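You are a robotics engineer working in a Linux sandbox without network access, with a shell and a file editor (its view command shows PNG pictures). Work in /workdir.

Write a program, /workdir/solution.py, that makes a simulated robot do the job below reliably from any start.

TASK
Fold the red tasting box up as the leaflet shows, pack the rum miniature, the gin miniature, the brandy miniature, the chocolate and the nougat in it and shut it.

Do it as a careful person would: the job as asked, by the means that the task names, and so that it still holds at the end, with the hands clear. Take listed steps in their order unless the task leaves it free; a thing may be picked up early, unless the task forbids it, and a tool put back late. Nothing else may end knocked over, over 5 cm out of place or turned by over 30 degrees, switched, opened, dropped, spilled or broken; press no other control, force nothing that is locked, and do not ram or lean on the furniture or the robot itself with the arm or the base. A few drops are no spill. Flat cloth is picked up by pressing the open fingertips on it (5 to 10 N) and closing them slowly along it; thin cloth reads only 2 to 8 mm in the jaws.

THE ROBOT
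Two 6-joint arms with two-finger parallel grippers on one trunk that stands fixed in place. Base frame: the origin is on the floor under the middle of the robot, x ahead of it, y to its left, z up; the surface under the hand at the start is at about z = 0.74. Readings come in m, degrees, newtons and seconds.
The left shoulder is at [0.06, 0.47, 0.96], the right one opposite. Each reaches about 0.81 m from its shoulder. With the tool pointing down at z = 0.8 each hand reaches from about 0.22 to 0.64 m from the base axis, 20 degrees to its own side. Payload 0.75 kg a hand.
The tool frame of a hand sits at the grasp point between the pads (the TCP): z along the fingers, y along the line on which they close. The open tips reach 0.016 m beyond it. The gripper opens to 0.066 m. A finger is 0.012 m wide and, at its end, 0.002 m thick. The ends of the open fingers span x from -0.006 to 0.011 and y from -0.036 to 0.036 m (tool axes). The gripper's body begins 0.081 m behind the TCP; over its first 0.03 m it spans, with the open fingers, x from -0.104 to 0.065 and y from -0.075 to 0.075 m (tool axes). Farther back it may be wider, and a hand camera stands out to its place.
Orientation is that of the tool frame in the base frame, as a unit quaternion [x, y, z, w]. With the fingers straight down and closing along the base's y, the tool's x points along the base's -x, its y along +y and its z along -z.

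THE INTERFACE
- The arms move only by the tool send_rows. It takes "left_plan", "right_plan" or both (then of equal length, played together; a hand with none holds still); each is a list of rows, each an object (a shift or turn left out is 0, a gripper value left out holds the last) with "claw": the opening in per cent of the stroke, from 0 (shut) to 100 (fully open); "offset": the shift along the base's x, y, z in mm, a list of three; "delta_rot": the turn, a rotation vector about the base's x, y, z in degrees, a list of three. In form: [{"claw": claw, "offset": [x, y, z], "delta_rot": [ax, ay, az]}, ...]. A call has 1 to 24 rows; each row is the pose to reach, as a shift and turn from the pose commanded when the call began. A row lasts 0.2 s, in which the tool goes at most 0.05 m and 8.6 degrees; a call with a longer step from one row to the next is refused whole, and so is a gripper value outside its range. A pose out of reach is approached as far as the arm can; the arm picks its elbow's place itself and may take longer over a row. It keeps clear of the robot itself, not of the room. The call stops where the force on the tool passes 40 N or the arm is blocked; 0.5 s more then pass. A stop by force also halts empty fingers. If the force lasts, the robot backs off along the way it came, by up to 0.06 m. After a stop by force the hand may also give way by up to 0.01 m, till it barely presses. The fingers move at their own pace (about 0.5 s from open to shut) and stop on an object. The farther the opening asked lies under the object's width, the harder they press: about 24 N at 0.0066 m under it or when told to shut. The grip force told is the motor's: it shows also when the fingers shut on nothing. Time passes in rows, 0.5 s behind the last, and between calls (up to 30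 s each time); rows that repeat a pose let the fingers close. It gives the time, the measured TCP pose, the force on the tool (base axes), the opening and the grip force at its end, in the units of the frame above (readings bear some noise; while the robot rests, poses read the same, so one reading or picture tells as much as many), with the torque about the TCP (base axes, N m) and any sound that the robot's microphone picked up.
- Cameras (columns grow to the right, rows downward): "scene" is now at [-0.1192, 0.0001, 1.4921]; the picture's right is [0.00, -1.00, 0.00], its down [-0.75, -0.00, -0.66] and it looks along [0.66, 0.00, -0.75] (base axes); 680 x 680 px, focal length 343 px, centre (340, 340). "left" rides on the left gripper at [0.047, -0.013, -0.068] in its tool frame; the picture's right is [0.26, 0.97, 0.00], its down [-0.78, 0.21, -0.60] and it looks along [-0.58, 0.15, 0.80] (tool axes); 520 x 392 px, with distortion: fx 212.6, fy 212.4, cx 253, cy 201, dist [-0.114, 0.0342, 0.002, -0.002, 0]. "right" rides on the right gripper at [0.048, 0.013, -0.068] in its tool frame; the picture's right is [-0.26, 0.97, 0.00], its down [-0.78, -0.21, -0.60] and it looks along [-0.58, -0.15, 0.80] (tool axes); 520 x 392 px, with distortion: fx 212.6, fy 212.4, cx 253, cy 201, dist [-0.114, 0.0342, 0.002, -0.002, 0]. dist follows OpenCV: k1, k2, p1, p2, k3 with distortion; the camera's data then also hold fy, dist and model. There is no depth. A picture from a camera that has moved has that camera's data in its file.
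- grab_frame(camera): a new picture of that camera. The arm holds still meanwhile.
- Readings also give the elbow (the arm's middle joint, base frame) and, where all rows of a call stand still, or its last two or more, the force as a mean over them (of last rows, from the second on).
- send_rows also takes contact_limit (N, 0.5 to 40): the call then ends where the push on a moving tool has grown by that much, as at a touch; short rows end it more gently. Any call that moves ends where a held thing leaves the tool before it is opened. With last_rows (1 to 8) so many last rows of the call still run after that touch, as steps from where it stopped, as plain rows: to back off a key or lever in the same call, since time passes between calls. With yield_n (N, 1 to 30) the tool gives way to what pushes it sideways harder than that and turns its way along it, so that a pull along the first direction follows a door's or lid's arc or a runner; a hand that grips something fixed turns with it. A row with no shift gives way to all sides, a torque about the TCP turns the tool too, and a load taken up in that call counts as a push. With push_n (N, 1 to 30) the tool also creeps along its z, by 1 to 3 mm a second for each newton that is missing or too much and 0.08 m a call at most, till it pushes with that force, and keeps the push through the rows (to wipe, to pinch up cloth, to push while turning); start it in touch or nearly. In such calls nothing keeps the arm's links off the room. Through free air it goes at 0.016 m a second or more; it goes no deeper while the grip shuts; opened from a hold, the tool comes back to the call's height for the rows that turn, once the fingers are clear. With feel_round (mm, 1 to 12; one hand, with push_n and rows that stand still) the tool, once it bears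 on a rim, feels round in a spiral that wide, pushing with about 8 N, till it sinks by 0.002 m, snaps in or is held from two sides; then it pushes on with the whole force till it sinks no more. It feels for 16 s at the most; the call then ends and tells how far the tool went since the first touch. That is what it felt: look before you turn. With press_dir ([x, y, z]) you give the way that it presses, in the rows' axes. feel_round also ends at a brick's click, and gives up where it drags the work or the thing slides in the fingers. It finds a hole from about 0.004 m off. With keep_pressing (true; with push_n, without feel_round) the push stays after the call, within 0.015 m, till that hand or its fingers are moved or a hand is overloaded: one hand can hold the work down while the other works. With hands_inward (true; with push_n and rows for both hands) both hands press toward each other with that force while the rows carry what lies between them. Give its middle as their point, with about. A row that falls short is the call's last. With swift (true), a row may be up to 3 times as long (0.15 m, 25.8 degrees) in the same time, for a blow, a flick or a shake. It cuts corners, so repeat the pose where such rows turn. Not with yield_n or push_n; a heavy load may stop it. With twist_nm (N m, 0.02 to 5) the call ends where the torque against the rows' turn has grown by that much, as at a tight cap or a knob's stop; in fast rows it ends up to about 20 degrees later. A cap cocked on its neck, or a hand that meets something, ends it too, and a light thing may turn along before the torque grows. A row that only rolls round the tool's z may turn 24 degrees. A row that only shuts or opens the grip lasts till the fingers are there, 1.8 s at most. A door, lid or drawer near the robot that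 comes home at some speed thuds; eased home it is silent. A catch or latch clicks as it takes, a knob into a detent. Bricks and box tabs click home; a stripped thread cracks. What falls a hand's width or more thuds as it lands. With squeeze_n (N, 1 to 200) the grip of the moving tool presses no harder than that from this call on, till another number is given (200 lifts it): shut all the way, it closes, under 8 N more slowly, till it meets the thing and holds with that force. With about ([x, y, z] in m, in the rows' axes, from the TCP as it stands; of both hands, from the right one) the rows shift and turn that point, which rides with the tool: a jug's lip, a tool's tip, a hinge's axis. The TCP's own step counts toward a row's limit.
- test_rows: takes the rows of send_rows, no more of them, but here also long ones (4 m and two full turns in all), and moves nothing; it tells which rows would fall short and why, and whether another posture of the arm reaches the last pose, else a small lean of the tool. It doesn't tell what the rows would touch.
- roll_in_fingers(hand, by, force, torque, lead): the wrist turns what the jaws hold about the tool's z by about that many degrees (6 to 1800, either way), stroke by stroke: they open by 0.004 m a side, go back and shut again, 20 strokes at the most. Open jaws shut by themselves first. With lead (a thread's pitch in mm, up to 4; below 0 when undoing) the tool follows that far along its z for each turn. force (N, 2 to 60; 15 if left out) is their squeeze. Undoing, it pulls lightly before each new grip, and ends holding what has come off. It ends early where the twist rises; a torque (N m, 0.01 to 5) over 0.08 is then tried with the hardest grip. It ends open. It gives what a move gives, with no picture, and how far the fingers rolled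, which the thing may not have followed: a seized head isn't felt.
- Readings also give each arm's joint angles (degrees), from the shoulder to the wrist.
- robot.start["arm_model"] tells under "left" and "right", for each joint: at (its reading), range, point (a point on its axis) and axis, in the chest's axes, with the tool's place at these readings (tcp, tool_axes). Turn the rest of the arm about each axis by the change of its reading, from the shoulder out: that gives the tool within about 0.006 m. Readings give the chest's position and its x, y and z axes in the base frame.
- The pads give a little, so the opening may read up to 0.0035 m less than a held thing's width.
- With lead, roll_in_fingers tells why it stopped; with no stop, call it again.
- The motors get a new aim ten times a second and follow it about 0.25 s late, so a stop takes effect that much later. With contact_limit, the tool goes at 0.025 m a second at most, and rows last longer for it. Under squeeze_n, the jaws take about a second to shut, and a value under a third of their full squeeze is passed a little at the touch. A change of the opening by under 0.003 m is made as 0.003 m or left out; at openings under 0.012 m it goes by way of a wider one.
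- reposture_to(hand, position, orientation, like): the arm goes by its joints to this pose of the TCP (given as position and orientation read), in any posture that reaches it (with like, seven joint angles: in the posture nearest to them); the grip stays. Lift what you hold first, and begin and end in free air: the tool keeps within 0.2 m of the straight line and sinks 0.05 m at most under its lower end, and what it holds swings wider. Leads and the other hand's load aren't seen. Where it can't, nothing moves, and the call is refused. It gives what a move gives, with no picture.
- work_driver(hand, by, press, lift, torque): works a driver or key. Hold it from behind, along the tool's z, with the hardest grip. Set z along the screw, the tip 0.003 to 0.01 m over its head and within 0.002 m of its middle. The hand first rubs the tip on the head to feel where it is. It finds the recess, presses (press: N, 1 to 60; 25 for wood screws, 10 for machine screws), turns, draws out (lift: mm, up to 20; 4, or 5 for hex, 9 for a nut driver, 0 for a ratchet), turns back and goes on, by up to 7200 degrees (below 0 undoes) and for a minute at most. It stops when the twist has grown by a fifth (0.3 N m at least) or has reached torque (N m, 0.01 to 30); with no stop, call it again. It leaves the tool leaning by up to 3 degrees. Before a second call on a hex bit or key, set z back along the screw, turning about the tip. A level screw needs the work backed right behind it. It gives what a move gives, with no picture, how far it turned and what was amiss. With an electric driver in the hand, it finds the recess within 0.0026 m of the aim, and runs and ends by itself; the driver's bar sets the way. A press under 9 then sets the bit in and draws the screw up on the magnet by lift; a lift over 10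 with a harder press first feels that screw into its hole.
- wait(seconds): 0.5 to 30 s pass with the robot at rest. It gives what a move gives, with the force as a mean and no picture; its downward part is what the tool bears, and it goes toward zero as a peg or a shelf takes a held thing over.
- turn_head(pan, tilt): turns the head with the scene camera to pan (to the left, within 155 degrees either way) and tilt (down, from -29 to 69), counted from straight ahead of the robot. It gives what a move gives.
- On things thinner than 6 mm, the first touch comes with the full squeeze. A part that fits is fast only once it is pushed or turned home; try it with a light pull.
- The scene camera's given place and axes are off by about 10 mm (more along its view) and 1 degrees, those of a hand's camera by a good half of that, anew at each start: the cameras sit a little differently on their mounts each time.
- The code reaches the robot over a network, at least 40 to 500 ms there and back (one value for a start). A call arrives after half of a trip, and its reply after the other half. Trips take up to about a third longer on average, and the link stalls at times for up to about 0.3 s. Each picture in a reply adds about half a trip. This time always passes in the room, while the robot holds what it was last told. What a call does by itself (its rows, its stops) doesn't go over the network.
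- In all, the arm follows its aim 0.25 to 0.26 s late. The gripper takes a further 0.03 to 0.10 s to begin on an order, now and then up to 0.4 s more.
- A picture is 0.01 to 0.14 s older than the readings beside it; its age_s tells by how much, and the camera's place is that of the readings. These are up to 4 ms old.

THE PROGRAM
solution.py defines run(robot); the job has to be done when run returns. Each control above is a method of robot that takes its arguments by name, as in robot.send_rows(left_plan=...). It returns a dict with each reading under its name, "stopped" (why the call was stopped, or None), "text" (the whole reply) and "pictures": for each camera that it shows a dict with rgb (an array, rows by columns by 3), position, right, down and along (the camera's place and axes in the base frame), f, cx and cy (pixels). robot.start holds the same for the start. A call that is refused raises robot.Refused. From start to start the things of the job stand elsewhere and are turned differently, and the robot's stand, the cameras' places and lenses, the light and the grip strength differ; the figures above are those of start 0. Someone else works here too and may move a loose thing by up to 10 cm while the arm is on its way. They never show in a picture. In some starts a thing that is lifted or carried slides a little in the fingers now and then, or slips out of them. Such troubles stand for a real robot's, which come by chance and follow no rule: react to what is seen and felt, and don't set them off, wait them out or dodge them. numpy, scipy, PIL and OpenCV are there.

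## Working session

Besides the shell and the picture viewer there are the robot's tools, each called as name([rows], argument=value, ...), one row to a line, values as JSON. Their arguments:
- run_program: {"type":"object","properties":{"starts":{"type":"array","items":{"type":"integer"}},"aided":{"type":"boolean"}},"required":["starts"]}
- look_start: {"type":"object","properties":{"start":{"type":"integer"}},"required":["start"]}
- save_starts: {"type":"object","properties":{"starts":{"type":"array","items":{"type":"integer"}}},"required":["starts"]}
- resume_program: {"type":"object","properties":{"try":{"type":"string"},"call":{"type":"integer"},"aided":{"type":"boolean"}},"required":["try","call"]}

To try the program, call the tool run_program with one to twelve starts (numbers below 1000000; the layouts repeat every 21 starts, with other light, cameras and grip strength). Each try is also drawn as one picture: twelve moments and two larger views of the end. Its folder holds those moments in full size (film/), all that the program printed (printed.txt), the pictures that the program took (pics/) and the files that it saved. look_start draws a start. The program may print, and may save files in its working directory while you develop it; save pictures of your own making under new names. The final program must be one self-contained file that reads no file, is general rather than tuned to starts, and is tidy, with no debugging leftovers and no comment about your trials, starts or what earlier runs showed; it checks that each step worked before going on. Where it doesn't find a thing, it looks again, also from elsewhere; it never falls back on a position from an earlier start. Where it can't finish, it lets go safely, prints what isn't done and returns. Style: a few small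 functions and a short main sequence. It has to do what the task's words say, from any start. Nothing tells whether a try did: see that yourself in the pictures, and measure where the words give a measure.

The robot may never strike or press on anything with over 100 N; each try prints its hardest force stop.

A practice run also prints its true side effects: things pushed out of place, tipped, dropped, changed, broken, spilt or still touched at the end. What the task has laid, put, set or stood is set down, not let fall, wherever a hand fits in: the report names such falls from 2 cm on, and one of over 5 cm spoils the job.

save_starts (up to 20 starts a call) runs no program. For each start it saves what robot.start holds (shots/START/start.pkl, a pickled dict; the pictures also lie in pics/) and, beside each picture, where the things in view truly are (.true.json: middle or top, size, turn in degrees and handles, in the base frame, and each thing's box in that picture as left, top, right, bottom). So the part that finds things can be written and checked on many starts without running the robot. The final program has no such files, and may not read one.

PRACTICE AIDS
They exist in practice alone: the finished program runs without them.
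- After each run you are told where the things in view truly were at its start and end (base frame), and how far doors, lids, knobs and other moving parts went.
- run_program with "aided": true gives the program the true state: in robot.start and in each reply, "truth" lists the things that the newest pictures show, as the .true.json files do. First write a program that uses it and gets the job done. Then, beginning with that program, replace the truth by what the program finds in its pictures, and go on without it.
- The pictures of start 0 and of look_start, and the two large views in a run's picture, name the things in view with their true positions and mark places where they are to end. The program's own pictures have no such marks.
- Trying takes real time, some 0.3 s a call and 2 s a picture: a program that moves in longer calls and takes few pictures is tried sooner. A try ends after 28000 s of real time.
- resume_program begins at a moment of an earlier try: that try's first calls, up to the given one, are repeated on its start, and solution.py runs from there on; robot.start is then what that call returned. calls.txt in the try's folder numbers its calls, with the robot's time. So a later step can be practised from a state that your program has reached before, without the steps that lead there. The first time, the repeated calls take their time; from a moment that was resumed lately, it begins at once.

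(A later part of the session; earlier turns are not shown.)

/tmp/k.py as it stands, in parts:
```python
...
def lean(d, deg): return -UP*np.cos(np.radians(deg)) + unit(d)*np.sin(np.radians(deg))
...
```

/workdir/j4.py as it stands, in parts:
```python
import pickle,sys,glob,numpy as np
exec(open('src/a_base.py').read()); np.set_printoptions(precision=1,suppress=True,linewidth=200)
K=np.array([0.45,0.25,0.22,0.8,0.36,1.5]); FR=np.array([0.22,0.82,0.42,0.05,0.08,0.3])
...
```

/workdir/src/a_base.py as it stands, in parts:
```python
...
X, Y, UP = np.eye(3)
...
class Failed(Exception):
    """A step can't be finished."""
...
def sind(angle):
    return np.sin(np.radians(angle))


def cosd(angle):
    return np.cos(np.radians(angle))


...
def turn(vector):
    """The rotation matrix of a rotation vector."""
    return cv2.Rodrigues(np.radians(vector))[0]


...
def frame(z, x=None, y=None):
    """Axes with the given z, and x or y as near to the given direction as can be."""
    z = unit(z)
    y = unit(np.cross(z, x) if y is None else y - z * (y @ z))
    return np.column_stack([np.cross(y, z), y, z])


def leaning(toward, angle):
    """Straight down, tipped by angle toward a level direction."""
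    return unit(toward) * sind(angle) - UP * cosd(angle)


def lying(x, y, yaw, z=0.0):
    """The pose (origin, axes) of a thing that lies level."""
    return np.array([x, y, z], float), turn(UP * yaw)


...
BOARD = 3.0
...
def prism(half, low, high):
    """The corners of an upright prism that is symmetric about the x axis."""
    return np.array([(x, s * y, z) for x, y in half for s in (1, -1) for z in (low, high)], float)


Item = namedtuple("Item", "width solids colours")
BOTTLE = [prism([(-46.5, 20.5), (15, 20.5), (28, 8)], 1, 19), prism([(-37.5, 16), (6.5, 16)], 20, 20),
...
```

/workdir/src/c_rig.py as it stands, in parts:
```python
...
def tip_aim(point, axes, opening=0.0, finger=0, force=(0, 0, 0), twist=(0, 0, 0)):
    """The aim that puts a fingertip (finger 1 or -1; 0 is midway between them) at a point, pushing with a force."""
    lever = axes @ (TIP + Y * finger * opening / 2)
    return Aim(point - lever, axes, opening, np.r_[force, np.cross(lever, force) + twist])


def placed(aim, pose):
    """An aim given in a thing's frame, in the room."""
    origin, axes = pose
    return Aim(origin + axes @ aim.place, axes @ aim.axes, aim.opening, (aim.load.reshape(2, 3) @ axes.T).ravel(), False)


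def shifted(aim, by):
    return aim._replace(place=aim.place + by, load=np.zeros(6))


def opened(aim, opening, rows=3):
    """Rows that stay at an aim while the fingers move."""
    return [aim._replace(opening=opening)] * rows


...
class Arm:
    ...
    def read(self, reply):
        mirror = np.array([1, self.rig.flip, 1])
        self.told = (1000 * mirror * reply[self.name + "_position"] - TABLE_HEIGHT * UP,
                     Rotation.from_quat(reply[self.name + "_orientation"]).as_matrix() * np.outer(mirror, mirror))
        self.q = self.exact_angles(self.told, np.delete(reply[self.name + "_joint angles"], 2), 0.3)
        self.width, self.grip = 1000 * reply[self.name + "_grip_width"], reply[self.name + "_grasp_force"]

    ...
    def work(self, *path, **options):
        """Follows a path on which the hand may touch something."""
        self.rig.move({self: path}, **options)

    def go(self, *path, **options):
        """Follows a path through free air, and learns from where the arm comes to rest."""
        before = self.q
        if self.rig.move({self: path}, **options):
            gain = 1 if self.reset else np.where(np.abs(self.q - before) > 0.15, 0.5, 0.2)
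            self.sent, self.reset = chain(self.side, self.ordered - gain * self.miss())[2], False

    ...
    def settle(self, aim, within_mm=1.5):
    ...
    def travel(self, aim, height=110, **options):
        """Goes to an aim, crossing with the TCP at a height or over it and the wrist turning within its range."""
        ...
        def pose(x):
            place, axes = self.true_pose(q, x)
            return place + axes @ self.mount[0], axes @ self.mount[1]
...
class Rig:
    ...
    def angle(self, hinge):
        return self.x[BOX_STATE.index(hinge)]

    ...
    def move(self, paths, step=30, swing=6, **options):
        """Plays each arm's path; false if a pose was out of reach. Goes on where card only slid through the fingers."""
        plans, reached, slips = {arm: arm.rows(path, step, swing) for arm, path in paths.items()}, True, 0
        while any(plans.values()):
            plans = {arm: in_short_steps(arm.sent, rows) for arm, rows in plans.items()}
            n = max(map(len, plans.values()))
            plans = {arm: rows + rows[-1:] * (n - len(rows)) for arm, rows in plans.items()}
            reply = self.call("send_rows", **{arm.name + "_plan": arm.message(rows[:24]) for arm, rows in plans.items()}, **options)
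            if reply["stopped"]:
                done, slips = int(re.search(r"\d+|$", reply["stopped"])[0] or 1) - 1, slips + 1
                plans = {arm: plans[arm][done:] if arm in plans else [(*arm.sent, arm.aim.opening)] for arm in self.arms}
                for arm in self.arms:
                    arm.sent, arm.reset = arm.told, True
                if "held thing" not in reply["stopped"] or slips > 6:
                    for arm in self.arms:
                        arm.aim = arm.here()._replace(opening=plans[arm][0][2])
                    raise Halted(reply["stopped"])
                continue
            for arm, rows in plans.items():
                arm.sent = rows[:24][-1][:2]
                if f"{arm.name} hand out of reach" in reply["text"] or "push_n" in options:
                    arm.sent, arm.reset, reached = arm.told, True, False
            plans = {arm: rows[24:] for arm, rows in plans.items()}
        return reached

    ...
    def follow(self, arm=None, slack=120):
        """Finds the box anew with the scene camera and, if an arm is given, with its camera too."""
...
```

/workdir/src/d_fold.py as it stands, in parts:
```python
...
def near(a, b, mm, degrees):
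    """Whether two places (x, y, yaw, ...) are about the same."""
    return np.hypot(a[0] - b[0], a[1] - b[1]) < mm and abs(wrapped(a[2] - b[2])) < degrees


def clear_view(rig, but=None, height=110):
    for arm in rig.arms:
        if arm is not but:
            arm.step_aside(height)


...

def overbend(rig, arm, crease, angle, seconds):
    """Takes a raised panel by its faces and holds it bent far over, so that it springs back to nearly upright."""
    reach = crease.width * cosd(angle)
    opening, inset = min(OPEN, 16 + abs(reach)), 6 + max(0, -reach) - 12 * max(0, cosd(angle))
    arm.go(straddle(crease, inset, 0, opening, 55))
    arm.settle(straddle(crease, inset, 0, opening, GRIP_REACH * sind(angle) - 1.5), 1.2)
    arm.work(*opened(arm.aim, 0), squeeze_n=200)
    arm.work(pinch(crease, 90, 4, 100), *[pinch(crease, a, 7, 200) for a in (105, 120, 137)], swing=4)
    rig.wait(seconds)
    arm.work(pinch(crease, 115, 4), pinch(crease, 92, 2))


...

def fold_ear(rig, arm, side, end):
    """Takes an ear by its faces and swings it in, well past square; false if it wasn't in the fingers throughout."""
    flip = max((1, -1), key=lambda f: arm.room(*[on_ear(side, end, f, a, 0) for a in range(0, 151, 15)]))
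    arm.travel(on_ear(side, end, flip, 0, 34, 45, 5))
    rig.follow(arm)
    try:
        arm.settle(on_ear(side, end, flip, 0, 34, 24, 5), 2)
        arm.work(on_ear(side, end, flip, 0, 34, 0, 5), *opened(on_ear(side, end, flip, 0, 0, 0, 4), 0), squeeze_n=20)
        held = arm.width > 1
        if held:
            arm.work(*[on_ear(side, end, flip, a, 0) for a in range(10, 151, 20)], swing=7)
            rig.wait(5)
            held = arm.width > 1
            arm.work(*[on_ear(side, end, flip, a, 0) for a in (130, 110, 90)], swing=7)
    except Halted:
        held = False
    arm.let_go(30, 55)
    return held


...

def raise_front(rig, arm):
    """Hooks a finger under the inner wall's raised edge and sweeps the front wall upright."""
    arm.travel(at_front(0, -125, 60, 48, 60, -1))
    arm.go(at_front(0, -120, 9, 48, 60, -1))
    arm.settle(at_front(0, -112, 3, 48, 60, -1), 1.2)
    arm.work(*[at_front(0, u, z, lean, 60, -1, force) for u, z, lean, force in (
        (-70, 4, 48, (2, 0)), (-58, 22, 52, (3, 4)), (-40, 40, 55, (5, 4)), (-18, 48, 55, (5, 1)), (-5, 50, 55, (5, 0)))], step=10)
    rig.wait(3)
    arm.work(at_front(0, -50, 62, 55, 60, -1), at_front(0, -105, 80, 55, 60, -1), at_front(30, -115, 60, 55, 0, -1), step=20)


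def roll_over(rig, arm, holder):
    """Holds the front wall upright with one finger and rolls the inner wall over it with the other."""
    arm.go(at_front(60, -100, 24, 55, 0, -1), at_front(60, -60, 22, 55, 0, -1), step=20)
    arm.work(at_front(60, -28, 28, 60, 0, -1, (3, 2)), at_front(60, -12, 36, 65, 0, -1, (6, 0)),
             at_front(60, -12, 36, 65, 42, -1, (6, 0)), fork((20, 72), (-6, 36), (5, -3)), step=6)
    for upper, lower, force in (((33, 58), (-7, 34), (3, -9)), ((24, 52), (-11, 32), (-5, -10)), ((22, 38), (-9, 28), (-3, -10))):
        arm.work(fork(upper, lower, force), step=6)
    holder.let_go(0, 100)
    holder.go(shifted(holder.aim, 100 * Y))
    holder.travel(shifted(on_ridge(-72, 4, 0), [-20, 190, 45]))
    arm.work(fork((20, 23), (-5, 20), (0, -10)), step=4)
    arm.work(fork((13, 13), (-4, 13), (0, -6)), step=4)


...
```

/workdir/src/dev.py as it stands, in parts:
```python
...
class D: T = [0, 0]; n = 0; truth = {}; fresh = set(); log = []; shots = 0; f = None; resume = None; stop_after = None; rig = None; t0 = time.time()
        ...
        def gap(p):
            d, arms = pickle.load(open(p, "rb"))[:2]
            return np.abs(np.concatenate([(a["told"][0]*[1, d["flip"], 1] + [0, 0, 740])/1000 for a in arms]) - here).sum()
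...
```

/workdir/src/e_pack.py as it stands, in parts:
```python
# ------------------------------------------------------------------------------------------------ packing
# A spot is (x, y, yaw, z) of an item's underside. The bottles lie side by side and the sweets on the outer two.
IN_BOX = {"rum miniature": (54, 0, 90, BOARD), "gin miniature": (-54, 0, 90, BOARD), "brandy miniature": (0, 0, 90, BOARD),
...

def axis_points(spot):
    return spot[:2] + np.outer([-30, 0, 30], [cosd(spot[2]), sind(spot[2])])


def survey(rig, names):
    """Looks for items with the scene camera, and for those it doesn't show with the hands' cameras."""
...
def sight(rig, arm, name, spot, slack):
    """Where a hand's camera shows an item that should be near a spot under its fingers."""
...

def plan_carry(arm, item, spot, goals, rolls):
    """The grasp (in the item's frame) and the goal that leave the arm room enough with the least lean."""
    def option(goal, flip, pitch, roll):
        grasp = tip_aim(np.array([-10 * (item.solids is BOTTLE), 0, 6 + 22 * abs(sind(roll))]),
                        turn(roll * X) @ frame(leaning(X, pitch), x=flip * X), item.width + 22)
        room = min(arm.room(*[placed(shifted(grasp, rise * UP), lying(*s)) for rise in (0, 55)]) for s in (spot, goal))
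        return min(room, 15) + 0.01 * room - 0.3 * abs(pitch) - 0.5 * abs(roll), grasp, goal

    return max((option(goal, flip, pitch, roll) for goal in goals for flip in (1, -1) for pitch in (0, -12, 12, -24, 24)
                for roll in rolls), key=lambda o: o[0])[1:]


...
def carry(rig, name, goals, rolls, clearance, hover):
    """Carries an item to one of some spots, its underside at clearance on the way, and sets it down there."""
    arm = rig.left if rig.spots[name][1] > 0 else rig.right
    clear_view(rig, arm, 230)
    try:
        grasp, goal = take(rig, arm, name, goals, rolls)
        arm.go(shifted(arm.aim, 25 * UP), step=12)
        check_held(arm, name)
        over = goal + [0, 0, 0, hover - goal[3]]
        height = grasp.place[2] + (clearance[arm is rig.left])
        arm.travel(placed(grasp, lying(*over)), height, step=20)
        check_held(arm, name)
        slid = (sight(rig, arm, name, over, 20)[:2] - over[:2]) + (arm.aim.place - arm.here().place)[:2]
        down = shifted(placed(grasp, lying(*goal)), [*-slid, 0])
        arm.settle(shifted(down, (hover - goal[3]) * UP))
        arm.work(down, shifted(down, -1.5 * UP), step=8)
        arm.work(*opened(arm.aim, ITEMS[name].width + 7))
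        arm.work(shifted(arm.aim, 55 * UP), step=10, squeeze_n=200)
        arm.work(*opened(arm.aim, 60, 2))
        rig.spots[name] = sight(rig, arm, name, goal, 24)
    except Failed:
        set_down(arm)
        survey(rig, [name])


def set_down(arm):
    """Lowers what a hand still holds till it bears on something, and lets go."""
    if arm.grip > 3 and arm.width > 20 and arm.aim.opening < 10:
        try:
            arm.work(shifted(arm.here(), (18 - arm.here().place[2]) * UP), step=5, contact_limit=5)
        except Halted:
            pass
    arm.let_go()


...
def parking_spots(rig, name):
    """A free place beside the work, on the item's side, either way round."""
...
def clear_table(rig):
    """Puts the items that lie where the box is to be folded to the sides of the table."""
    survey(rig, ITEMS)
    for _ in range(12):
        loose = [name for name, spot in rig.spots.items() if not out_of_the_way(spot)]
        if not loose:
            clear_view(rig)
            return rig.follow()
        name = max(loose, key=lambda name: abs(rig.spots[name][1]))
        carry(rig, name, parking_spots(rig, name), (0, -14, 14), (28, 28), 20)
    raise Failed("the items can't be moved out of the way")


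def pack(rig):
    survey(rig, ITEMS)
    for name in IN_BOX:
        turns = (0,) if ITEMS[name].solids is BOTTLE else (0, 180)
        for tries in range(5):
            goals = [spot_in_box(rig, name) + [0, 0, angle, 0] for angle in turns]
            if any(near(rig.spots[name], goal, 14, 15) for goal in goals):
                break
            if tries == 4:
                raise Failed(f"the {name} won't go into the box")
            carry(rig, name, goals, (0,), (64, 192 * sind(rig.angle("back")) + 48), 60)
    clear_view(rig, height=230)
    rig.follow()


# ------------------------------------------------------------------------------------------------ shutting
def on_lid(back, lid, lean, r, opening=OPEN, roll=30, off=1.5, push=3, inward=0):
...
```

```bash
cd /workdir && cp -r src old/src_073 && python3 - <<'E'
s=open('src/e_pack.py').read()
a=s.index("# A spot is (x, y, yaw, z)"); b=s.index("def axis_points")
s=s[:a]+'''# A spot is (x, y, yaw, z) of an item's underside. A route gives the spots that it may end at, whether they are in the
# box's frame, the way in as (y, z) offsets from the spot, the grip's place along the item, and how far the jaws may roll.
Route = namedtuple("Route", "goals on_box way grip rolls", defaults=(0, (0,)))


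def bottle_route(x):
    """Cap to the back: the foot touches the front wall and backs off, which leaves the flap its gap."""
    return Route([(x, -17, 90, BOARD)], True, ((7, 57), (7, 5), (-7, 3), (0, 3)))


def sweet_route(side):
    """Behind the caps and down along the back ear, with the fingers beside that ear's end."""
    return Route([(48 * side, 55, 90 - 90 * side, BOARD)], True, ((-10, 57), (-10, 24), (1, 22), (0, 4)), -24)


INTO_BOX = {"rum miniature": bottle_route(54), "gin miniature": bottle_route(-54), "brandy miniature": bottle_route(0),
            "chocolate": sweet_route(1), "nougat": sweet_route(-1)}
TO_OTHER_HAND = Route([(0, -14, 90, BOARD + 20)], True, ((0, 37),))


'''+s[b:]
a=s.index("def plan_carry"); b=s.index("def set_down")
s=s[:a]+'''def holding(grasp, spot, offset=(0, 0), on_box=False):
    """The aim of a hand that has an item at a spot, or off it by (y, z)."""
    return placed(grasp, lying(*np.add(spot, [0, offset[0], 0, offset[1]])))._replace(on_box=on_box)


def held_spot(arm, grasp):
    """Where a held item is, by the hand's pose."""
    here = arm.here()
    axes = here.axes @ grasp.axes.T
    x, y, z = here.place - axes @ grasp.place
    return np.array([x, y, np.degrees(np.arctan2(axes[1, 0], axes[0, 0])), z])


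def plan_carry(arm, item, spot, route):
    """The grasp (in the item's frame), the item's spot and the goal that leave the arm room enough with the least lean."""
    def option(source, goal, flip, pitch, roll):
        grasp = tip_aim(np.array([item.middle + route.grip, 0, 6 + 22 * abs(sind(roll))]),
                        turn(roll * X) @ frame(leaning(X, pitch), x=flip * X), item.width + 22)
        room = min(arm.room(holding(grasp, source), holding(grasp, source, (0, 55))),
                   arm.room(*[holding(grasp, goal, offset, route.on_box) for offset in route.way]))
        return min(room, 15) + 0.01 * room - 0.3 * abs(pitch) - 0.5 * abs(roll), grasp, source, goal

    return max((option(spot + [0, 0, yaw, 0], goal, flip, pitch, roll) for yaw in item.symmetry for goal in route.goals
                for flip in (1, -1) for pitch in (0, -12, 12, -24, 24) for roll in route.rolls), key=lambda o: o[0])[1:]


def take(rig, arm, name, route, height):
    """Grips an item after a look from just above it; gives the grasp and the goal that go together."""
    item = ITEMS[name]
    for _ in range(3):
        grasp, planned, goal = plan_carry(arm, item, rig.spots[name], route)
        arm.travel(holding(grasp, planned, (0, 55)), height)
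        rig.spots[name] = sight(rig, arm, name, planned, 32)
        if near(rig.spots[name], planned, 12, 12):
            break
    arm.settle(holding(grasp, rig.spots[name], (0, 24)), 2)
    arm.settle(holding(grasp, rig.spots[name]))
    arm.work(*opened(arm.aim, 0, 6), squeeze_n=item.squeeze)
    check_held(arm, name)
    arm.go(shifted(arm.aim, 20 * UP), step=12)
    check_held(arm, name)
    return grasp._replace(opening=0), goal


def check_held(arm, name):
    if abs(arm.width - ITEMS[name].width + 1) > 6:
        raise Failed(f"the {name} isn't in the fingers")


def put(rig, arm, name, route, grasp, goal):
    """Sees how a held item sits in the fingers, brings it in along its route, lets go and looks where it lies."""
    check_held(arm, name)
    if route.on_box:
        rig.follow(arm, 40)
    spot = held_spot(arm, grasp)
    grasp = shifted(grasp, X * ((spot - sight(rig, arm, name, spot, 20))[:2] @ [cosd(spot[2]), sind(spot[2])]))
    for offset in route.way:
        arm.settle(holding(grasp, goal, offset, route.on_box))
        check_held(arm, name)
    arm.work(holding(grasp, goal, (0, -1.5), route.on_box), step=4)
    spot = np.r_[held_spot(arm, grasp)[:3], goal[3]]
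    arm.work(*opened(arm.aim, ITEMS[name].width + 7))
    arm.work(shifted(arm.aim, 55 * UP), step=10, squeeze_n=200)
    arm.work(*opened(arm.aim, 60, 2))
    rig.spots[name] = sight(rig, arm, name, spot, 24)
    if not near(rig.spots[name], spot, 12, 15):
        raise Failed(f"the {name} didn't stay where it was put")


def carry(rig, arm, name, route):
    """Takes an item along a route, as low as the box allows; false if that went wrong."""
    clearance = 28 if not route.on_box else 64 if arm is rig.right else 192 * sind(rig.angle("back")) + 48
    clear_view(rig, arm, 230)
    try:
        grasp, goal = take(rig, arm, name, route, max(110, clearance + 50))
        arm.travel(holding(grasp, goal, route.way[0], route.on_box), grasp.place[2] + clearance, step=20)
        put(rig, arm, name, route, grasp, goal)
    except Failed:
        set_down(arm)
        survey(rig, [name])
        return False
    return True


'''+s[b:]
s=s.replace('''        carry(rig, name, parking_spots(rig, name), (0, -14, 14), (28, 28), 20)
''','''        arm = rig.left if rig.spots[name][1] > 0 else rig.right
        carry(rig, arm, name, Route(parking_spots(rig, name), False, ((0, 20),), 0, (0, -14, 14)))
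''')
a=s.index("def pack(rig)"); b=s.index("# ------------------------------------------------------------------------------------------------ shutting")
s=s[:a]+'''def pack_item(rig, name):
    """Only the hand on the lid's side reaches the sweets' places; the other passes them on by way of the middle bottle."""
    sweet = ITEMS[name].solids is CARTON
    for _ in range(5):
        arm = rig.left if rig.spots[name][1] > (-50 if sweet else 50) else rig.right
        if sweet and arm is rig.right:
            carry(rig, arm, name, TO_OTHER_HAND)
        elif carry(rig, arm, name, INTO_BOX[name]):
            return
    raise Failed(f"the {name} won't go into the box")


def pack(rig):
    survey(rig, ITEMS)
    for name in INTO_BOX:
        pack_item(rig, name)
    clear_view(rig, height=230)
    rig.follow()


'''+s[b:]
open('src/e_pack.py','w').write(s)
s=open('src/a_base.py').read()
a=s.index('Item = namedtuple')
s=s[:a]+'''Item = namedtuple("Item", "colours solids width middle symmetry squeeze")
BOTTLE = [prism([(-46.5, 20.5), (15, 20.5), (28, 8)], 1, 19), prism([(-37.5, 16), (6.5, 16)], 20, 20),
          prism([(29, 7), (46.5, 7)], 5, 15)]
CARTON = [prism([(-42.5, 18), (42.5, 18)], 0, 19)]
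ITEMS = {**{f"{drink} miniature": Item((colour, "white", "gold"), BOTTLE, 42, -10, (0,), 200)
            for drink, colour in (("rum", "amber"), ("gin", "blue"), ("brandy", "green"))},
         **{sweet: Item((colour,), CARTON, 36, 0, (0, 180), 6) for sweet, colour in (("chocolate", "black"), ("nougat", "cream"))}}
'''
open('src/a_base.py','w').write(s)
E
./mk 'D.resume=([73],7)'
```

```text
(no output)
```

resume_program(try="073_start3", call=568, aided=true)

```text
start 3: the program ran to its end; ended at 1660 s after 207 calls; force stops 0; side effects: none; picture: runs/074_start3/film.png
truly, at the start (base frame, m): red tasting box middle [0.428, -0.013, 0.741], turned 26.0 degrees; rum miniature middle [0.328, -0.3, 0.75], turned 148.0 degrees; red tasting box inside top [0.427, -0.012, 0.743], turned 26.0 degrees; gin miniature middle [0.655, -0.208, 0.75], turned -54.0 degrees; brandy miniature middle [0.304, -0.435, 0.75], turned 155.0 degrees; chocolate middle [0.37, 0.347, 0.749], turned 138.0 degrees; nougat middle [0.421, 0.486, 0.749], turned 125.0 degrees; red tasting box left front ear middle [0.36, -0.161, 0.741], turned to -0.0 degrees (shut 90.0, open 0.0); red tasting box inner wall middle [0.496, -0.153, 0.741], turned to -0.0 degrees (shut 90.0, open 0.0); red tasting box wall top middle [0.484, -0.129, 0.741], turned to -0.0 degrees (shut 90.0, open 0.0); red tasting box front wall middle [0.472, -0.104, 0.741], turned to -0.0 degrees (shut 90.0, open 0.0); red tasting box lid middle [0.342, 0.163, 0.741], turned to -0.0 degrees (shut 90.0, open 0.0); red tasting box left side middle [0.315, -0.069, 0.741], turned to 0.0 degrees (shut 90.0, open 0.0); red tasting box back wall middle [0.383, 0.077, 0.741], turned to -0.0 degrees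 (shut 90.0, open 0.0); red tasting box left lid wing middle [0.237, 0.115, 0.741], turned to 0.0 degrees (shut 90.0, open 0.0); red tasting box left back ear middle [0.271, 0.021, 0.741], turned to 0.0 degrees (shut 90.0, open 0.0)
truly, at the end (base frame, m): red tasting box middle [0.375, 0.001, 0.741], turned -1.0 degrees; rum miniature middle [0.432, -0.014, 0.753], turned 1.0 degrees; red tasting box inside top [0.375, 0.003, 0.743], turned -1.0 degrees; gin miniature middle [0.321, -0.011, 0.753], turned -3.0 degrees; brandy miniature middle [0.377, -0.014, 0.753], turned -1.0 degrees; chocolate middle [0.424, 0.054, 0.752], turned -2.0 degrees; nougat middle [0.326, 0.055, 0.752], turned -178.0 degrees; red tasting box left back ear middle [0.301, 0.075, 0.766], turned to 89.5 degrees (shut 90.0, open 0.0); red tasting box back wall middle [0.376, 0.078, 0.766], turned to 89.3 degrees (shut 90.0, open 0.0); red tasting box wall top middle [0.374, -0.073, 0.789], turned to 92.1 degrees (shut 90.0, open 0.0); red tasting box front wall middle [0.374, -0.076, 0.766], turned to 89.4 degrees (shut 90.0, open 0.0); red tasting box inner wall middle [0.374, -0.069, 0.766], turned to 87.0 degrees (shut 90.0, open 0.0); red tasting box right back ear middle [0.45, 0.073, 0.766], turned to 89.5 degrees (shut 90.0, open 0.0)
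truly, parts that move: red tasting box left front ear turns from 90 (shut) to 0 (open) degrees: -0 at the start, -0 to -0 on the way, -0 at the end; red tasting box inner wall turns from 90 (shut) to 0 (open) degrees: -0 at the start, -0 to 87.1 on the way, 87 at the end; red tasting box wall top turns from 90 (shut) to 0 (open) degrees: -0 at the start, -0 to 92.2 on the way, 92.1 at the end; red tasting box front wall turns from 90 (shut) to 0 (open) degrees: -0 at the start, -0 to 90.6 on the way, 89.4 at the end; red tasting box lid turns from 90 (shut) to 0 (open) degrees: -0 at the start, -0.1 to 93.3 on the way, 93.3 at the end; red tasting box left side turns from 90 (shut) to 0 (open) degrees: 0 at the start, 0 to 89.6 on the way, 89.6 at the end; red tasting box back wall turns from 90 (shut) to 0 (open) degrees: -0 at the start, -0.1 to 90.5 on the way, 89.3 at the end; red tasting box left lid wing turns from 90 (shut) to 0 (open) degrees: 0 at the start, 0 to 136.6 on the way, 87.8 at the end
DONE
7@568 8@731 fr89 ri92 in87 ba89 nbe90 fbe90 real 678s (moves 289 pics 22)
```

```bash
cd /workdir; FIT=1 ./tr 074_start3 568 602 | sed -E 's/\| fr[^|]*\|/|/; s/fr88.*//' | cut -c1-150;  FIT=1 ./tr 074_start3 665 700 | sed -E 's/\| fr[^|]*\|/|/; s/fr88.*//' | cut -c1-150; nproc
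```

```text
569 SURVEY rum [409.5 -429. 90.] err [14.5 6.] gin [489. -427.5 90.] err [13. 8.5] bran [318. -430.5 245.] err [14. 4.5] choc [328.5 420. 95.] err [5.
570 travel<take R[33 -459 56] e[1 -1 -5] F[1 0 2] w65.9 g0 | 377 13 -2 
571 SIGHT rum miniature [407.5 -424. 89. 0.] moved [-2. 5. -1.] err [12.5 11. 0.] score 0.69 tilt 0
572 settle<take R[28 -454 28] e[-2 -2 -2] F[0 -1 0] w65.9 g0 | ri92 in87 ba42 fl81 nbe88 nw80 fbe89 fw82 | 377 13 -2 
573 settle<take R[29 -452 28] e[-1 0 -2] F[0 0 -3] w65.9 g0 | ri92 in87 ba42 fl81 nbe88 nw80 fbe89 fw82 | 377 13 -2 
574 settle<take R[32 -452 32] e[1 0 2] F[-1 0 -3] w65.9 g0 | ri92 in87 ba42 fl81 nbe88 nw80 fbe89 fw82 | 377 13 -2 
575 settle<take R[34 -452 32] e[4 0 2] F[2 0 0] w65.9 g0 | ri92 in87 ba42 fl81 nbe88 nw80 fbe89 fw82 | 377 13 -2 
576 settle<take R[30 -452 29] e[-1 0 -1] F[1 0 2] w65.9 g0 | ri92 in87 ba42 fl81 nbe88 nw80 fbe89 fw82 | 377 13 -2 
577 settle<take R[29 -452 4] e[-1 0 -2] F[0 0 2] w65.9 g0 | ri92 in87 ba42 fl81 nbe88 nw80 fbe89 fw82 | 377 13 -2 
578 settle<take R[29 -452 4] e[-2 0 -2] F[4 0 -3] w65.9 g0 | ri92 in87 ba42 fl81 nbe88 nw80 fbe89 fw82 | 377 13 -2 
579 settle<take R[29 -452 7] e[-1 0 1] F[0 -1 -3] w65.9 g0 | ri92 in87 ba42 fl81 nbe88 nw80 fbe89 fw82 | 377 13 -2 
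580 settle<take R[32 -452 8] e[2 0 2] F[-2 0 1] w65.9 g0 | ri92 in87 ba42 fl81 nbe88 nw80 fbe89 fw82 | 377 13 -2 
581 settle<take R[31 -452 5] e[1 1 -1] F[-3 0 1] w65.9 g0 | ri92 in87 ba42 fl81 nbe88 nw80 fbe89 fw82 | 377 13 -2 
582 take<carry R[31 -452 5] e[1 0 -1] F[-2 -1 1] w41.3 g33 | ri92 in87 ba42 fl81 nbe88 nw80 fbe89 fw82 | 377 13 -2 
583 take<carry R[31 -453 28] e[1 0 2] F[0 -1 -3] w41.3 g32 | ri92 in87 ba42 fl81 nbe88 nw80 fbe89 fw82 | 377 13 -2 
584 travel<carry R[42 -89 67] e[-12 -69 1] F[-5 -5 0] w41.3 g33 | ri92 in87 ba42 fl81 ns89 nbe88 fs89 fbe89 fw82 | 377 13 -2 
585 travel<carry R[56 -19 64] e[2 1 -2] F[2 3 0] w41.3 g33 | ri92 in87 ba42 ns89 nbe88 fs89 fbe89 fw82 | 377 13 -2 
587 FIT s 438/452 box [386.9 19.3 -1.2] err [9.9 6.3 0.8] 
587 FIT R 8/13 box [387. 19.3 -1.2] err [10. 6.3 0.8] 
588 SIGHT rum miniature [442.3 7.5 88.8 57.9] moved [0. -1. 0.] err [10.3 9.5 -0.2] score 0.67 tilt 1
589 settle<put R[55 -20 65] e[1 -1 -1] F[-5 -9 -1] w41.3 g33 | ri92 in87 ba42 ns89 nbe88 fs89 fbe89 fw82 | 377 13 -2 
590 settle<put R[55 -20 65] e[1 -1 -1] F[-3 -4 0] w41.3 g33 | ri92 in87 ba42 ns89 nbe88 fs89 fbe89 fw82 | 377 13 -2 
591 settle<put R[53 -20 15] e[-1 -1 1] F[0 1 1] w41.3 g33 | ri92 in87 ba42 ns89 nbe88 fs89 fbe89 fw82 | 377 13 -2 
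592 settle<put R[54 -20 14] e[0 -1 0] F[-6 -9 0] w41.3 g33 | ri92 in87 ba42 ns89 nbe88 fs89 fbe89 fw82 | 377 13 -2 
593 settle<put R[52 -32 10] e[-2 1 -2] F[7 9 -3] w41.3 g33 | ri92 in87 ba42 ns89 nbe88 fs89 fbe88 fw82 | 377 8 -3 
594 settle<put R[52 -32 10] e[-2 1 -2] F[7 8 -4] w41.3 g33 | ri92 in87 ba42 ns89 nbe88 fs89 fbe88 fw82 | 377 8 -3 
595 settle<put R[54 -32 13] e[0 1 1] F[3 4 -3] w41.3 g33 | ri92 in87 ba42 ns89 nbe88 fs89 fbe88 fw82 | 377 8 -3 
596 settle<put R[54 -32 13] e[0 1 1] F[-3 -3 -1] w41.3 g33 | ri92 in87 ba42 ns89 nbe88 fs89 fbe88 fw82 | 377 8 -3 
597 settle<put R[54 -33 13] e[0 0 1] F[-5 -5 0] w41.3 g32 | ri92 in87 ba42 ns89 nbe88 fs89 fbe88 fw82 | 377 8 -3 
598 settle<put R[55 -28 13] e[1 -2 1] F[-6 -9 0] w41.3 g33 | ri92 in87 ba42 ns89 nbe88 fs89 fbe88 fw82 | 377 8 -3 
599 settle<put R[55 -27 12] e[1 -1 0] F[-6 -7 1] w41.3 g32 | ri92 in87 ba42 ns89 nbe88 fs89 fbe88 fw82 | 377 8 -3 
600 put<carry R[55 -26 10] e[1 0 2] F[-2 -3 2] w41.3 g33 | ri92 in87 ba42 ns89 nbe88 fs89 fbe88 fw82 | 377 8 -3 
601 put<carry R[54 -26 9] e[0 0 2] F[-4 -4 1] w49.1 g0 | ri92 in87 ba42 ns89 nbe88 fs89 fbe88 fw82 | 377 8 -3 
602 put<carry R[53 -27 62] e[-1 -1 -1] F[0 0 -3] w49.1 g0 | ri92 in87 ba42 ns89 nbe88 fs89 fbe88 fw82 | 377 8 -3 
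665 settle<put R[1 -30 13] e[1 -2 1] F[-3 -4 1] w41.3 g33 | 376 -2 -1 
666 settle<put R[1 -29 11] e[1 -1 -1] F[-3 -5 1] w41.3 g33 | 376 -2 -1 
667 settle<put R[2 -29 11] e[2 -1 -1] F[3 3 0] w41.3 g32 | 376 -2 -1 
668 put<carry R[1 -29 11] e[1 -1 3] F[-1 -3 7] w41.3 g33 | 376 -2 -1 
669 put<carry R[2 -28 11] e[2 0 3] F[2 4 1] w49.1 g0 | 376 -2 -1 
670 put<carry R[1 -27 62] e[0 1 0] F[0 0 -3] w49.1 g0 | 376 -2 -1 
671 put<carry R[1 -26 64] e[1 2 1] F[2 4 -2] w60.2 g0 | 376 -2 -1 
672 SIGHT brandy miniature [386.9 -8.8 90.4 3.] moved [-1. -1. 1.] err [8.9 8.2 0.4] score 0.61 tilt 0
673 travel<step_aside R[-57 -429 248] e[0 2 4] F[3 1 2] w64.5 g0 | 376 -2 -1 
674 travel<take L[-57 385 59] e[2 -1 -2] F[0 0 1] w58.1 g0 | ri92 ba41 fl81 ns89 nbe88 nw80 fbe88 fw82 | 376 -2 -1 
675 SIGHT chocolate [329.5 419. 91. 0.] moved [1. -1. -4.] err [6.5 6. 1.] score 0.61 tilt 0
676 settle<take L[-61 385 29] e[-1 1 -1] F[0 1 1] w58.1 g0 | ri92 ba41 fl81 ns89 nbe88 nw80 fbe88 fw82 | 376 -2 -1 
677 settle<take L[-60 384 5] e[-1 -1 -1] F[0 -1 2] w58.1 g0 | ri92 ba41 fl81 ns89 nbe88 nw80 fbe88 fw82 | 376 -2 -1 
678 take<carry L[-62 385 4] e[-2 0 -2] F[-1 1 2] w35.9 g8 | ri92 ba41 fl81 ns89 nbe88 nw80 fbe88 fw82 | 376 -2 -1 
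679 take<carry L[-58 382 27] e[1 -2 1] F[0 0 -4] w35.4 g8 | ri92 ba41 fl81 ns89 nbe88 nw80 fbe88 fw82 | 376 -2 -1 
680 travel<carry L[8 113 182] e[-16 67 116] F[-4 5 0] w35.4 g8 | ba41 fl81 ns89 nbe88 nw80 fs89 fbe88 fw82 | 376 -2 -1 
681 travel<carry L[24 43 67] e[0 -1 1] F[0 0 1] w35.4 g8 | 376 -2 -1 
683 FIT s 395/426 box [385.4 4.1 0.2] err [9.4 6.1 1.2] 
683 FIT L 48/60 box [385.5 4.2 0.3] err [9.5 6.2 1.3] 
684 SIGHT chocolate [431.7 51. -0.7 62.6] moved [-3. -1. 0.] err [8.7 4. 1.3] score 0.55 tilt 1
685 settle<put L[28 46 65] e[1 1 -1] F[-4 5 1] w35.4 g8 | 376 -2 -1 
686 settle<put L[28 46 65] e[1 1 -1] F[-4 5 0] w35.4 g8 | 376 -2 -1 
687 settle<put L[28 46 66] e[1 1 0] F[-4 5 0] w35.4 g8 | 376 -2 -1 
688 settle<put L[28 46 66] e[1 1 0] F[-4 5 0] w35.4 g7 | 376 -2 -1 
689 settle<put L[27 45 66] e[0 0 0] F[-3 3 1] w35.4 g8 | 376 -2 -1 
690 settle<put L[27 46 35] e[0 1 2] F[1 -1 1] w35.4 g8 | 376 -2 -1 
691 settle<put L[27 45 35] e[0 0 2] F[-5 5 1] w35.4 g8 | 376 -2 -1 
692 settle<put L[27 44 32] e[0 -1 -1] F[-2 2 1] w35.4 g8 | 376 -2 -1 
693 settle<put L[25 55 30] e[-2 -1 -1] F[6 -7 -3] w35.4 g8 | 376 -2 0 
694 settle<put L[25 55 30] e[-2 -1 -1] F[3 -4 -2] w35.4 g8 | 376 -2 0 
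695 settle<put L[27 55 32] e[0 -1 1] F[-1 0 -3] w35.4 g8 | 376 -1 0 
696 settle<put L[29 53 17] e[2 -2 4] F[-1 -1 1] w35.4 g8 | 376 -1 0 
697 settle<put L[28 55 13] e[1 0 0] F[1 -1 1] w35.4 g8 | 376 -1 0 
698 put<carry L[27 56 7] e[0 1 0] F[-1 2 5] w35.4 g8 | 376 -1 0 
699 put<carry L[27 56 7] e[0 1 -1] F[0 -1 4] w43.5 g0 | 376 -1 0 
700 put<carry L[26 57 58] e[-1 2 -4] F[1 0 -3] w43.5 g0 | 376 -1 0 
2
```

```bash
cd /workdir && cat > sm.py <<'E'
"""python3 sm.py RUN : per start, the stage lengths, failures, retries."""
import sys,glob,re,collections
for f in sorted(glob.glob(f'runs/{int(sys.argv[1]):03d}_*/trace.txt')):
    L=open(f).read().split('\n'); print('##',f.split('/')[1],open(f.replace('trace','printed')).read().strip().replace('\n',' ')[-210:])
    k=0; cnt=collections.Counter(); last=None; seq=[]
    for l in L:
        w=l.split()
        if not w: continue
        if w[0]=='=====': seq.append(f'\n   [{w[1]}]'); last=None; continue
        if len(w)>1 and w[1]=='FAILED': seq.append(f'!{w[0]}:{w[2].split("<")[0]}:'+re.sub(r'stopped in row \d+ |\(the read.*|the force on the tool passed its limit at|; the comm.*','',' '.join(w[3:]))[:48]); continue
        if 'out of reach' in l and last!='oor': seq.append(f'OOR{w[0]}({re.search(r"(left|right) hand out",l)[1][0]})'); last='oor'; continue
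        if 'heard' in l: seq.append(f'<{w[0]} '+re.search('heard: ([a-z, ]*)',l)[1]+'>')
        if len(w)>1 and w[1]=='SIGHT' and w[2]=='none': seq.append(f'nosight{w[0]}')
        if len(w)>1:
            for key,ch in (('prise','p'),('overbend','O'),('fold_ear<','e'),('raise_front','rf'),('roll_over','ro'),('latch','L'),('take','t'),('put','u'),('swing','sw'),('tuck_w','tw'),('tuck_f','tf'),('bring','b')):
                if key in w[1] or (key=='fold_ear<' and w[1].endswith('fold_ear')):
                    if ch=='b' and not w[1].startswith('bring') : break
                    if last!=ch and 'out of reach' not in l: seq.append(ch); last=ch
                    break
            else:
                if w[1]=='FIT' and last in('p','O','b'): last=None
    print(' '.join(seq).replace('\n    [0] ','').replace('\n   ',''))
E
python3 sm.py 73; ./mk
```

```text
## 073_start3 DONE 5@378 6@542 7@568 8@672 fr89 ri92 in87 ba89 nfe90 nbe90 fbe90 real 1328s (moves 597 pics 36)
[5] p p p b O p p O b p p O [6] b [7] t [8] sw tw tf
```

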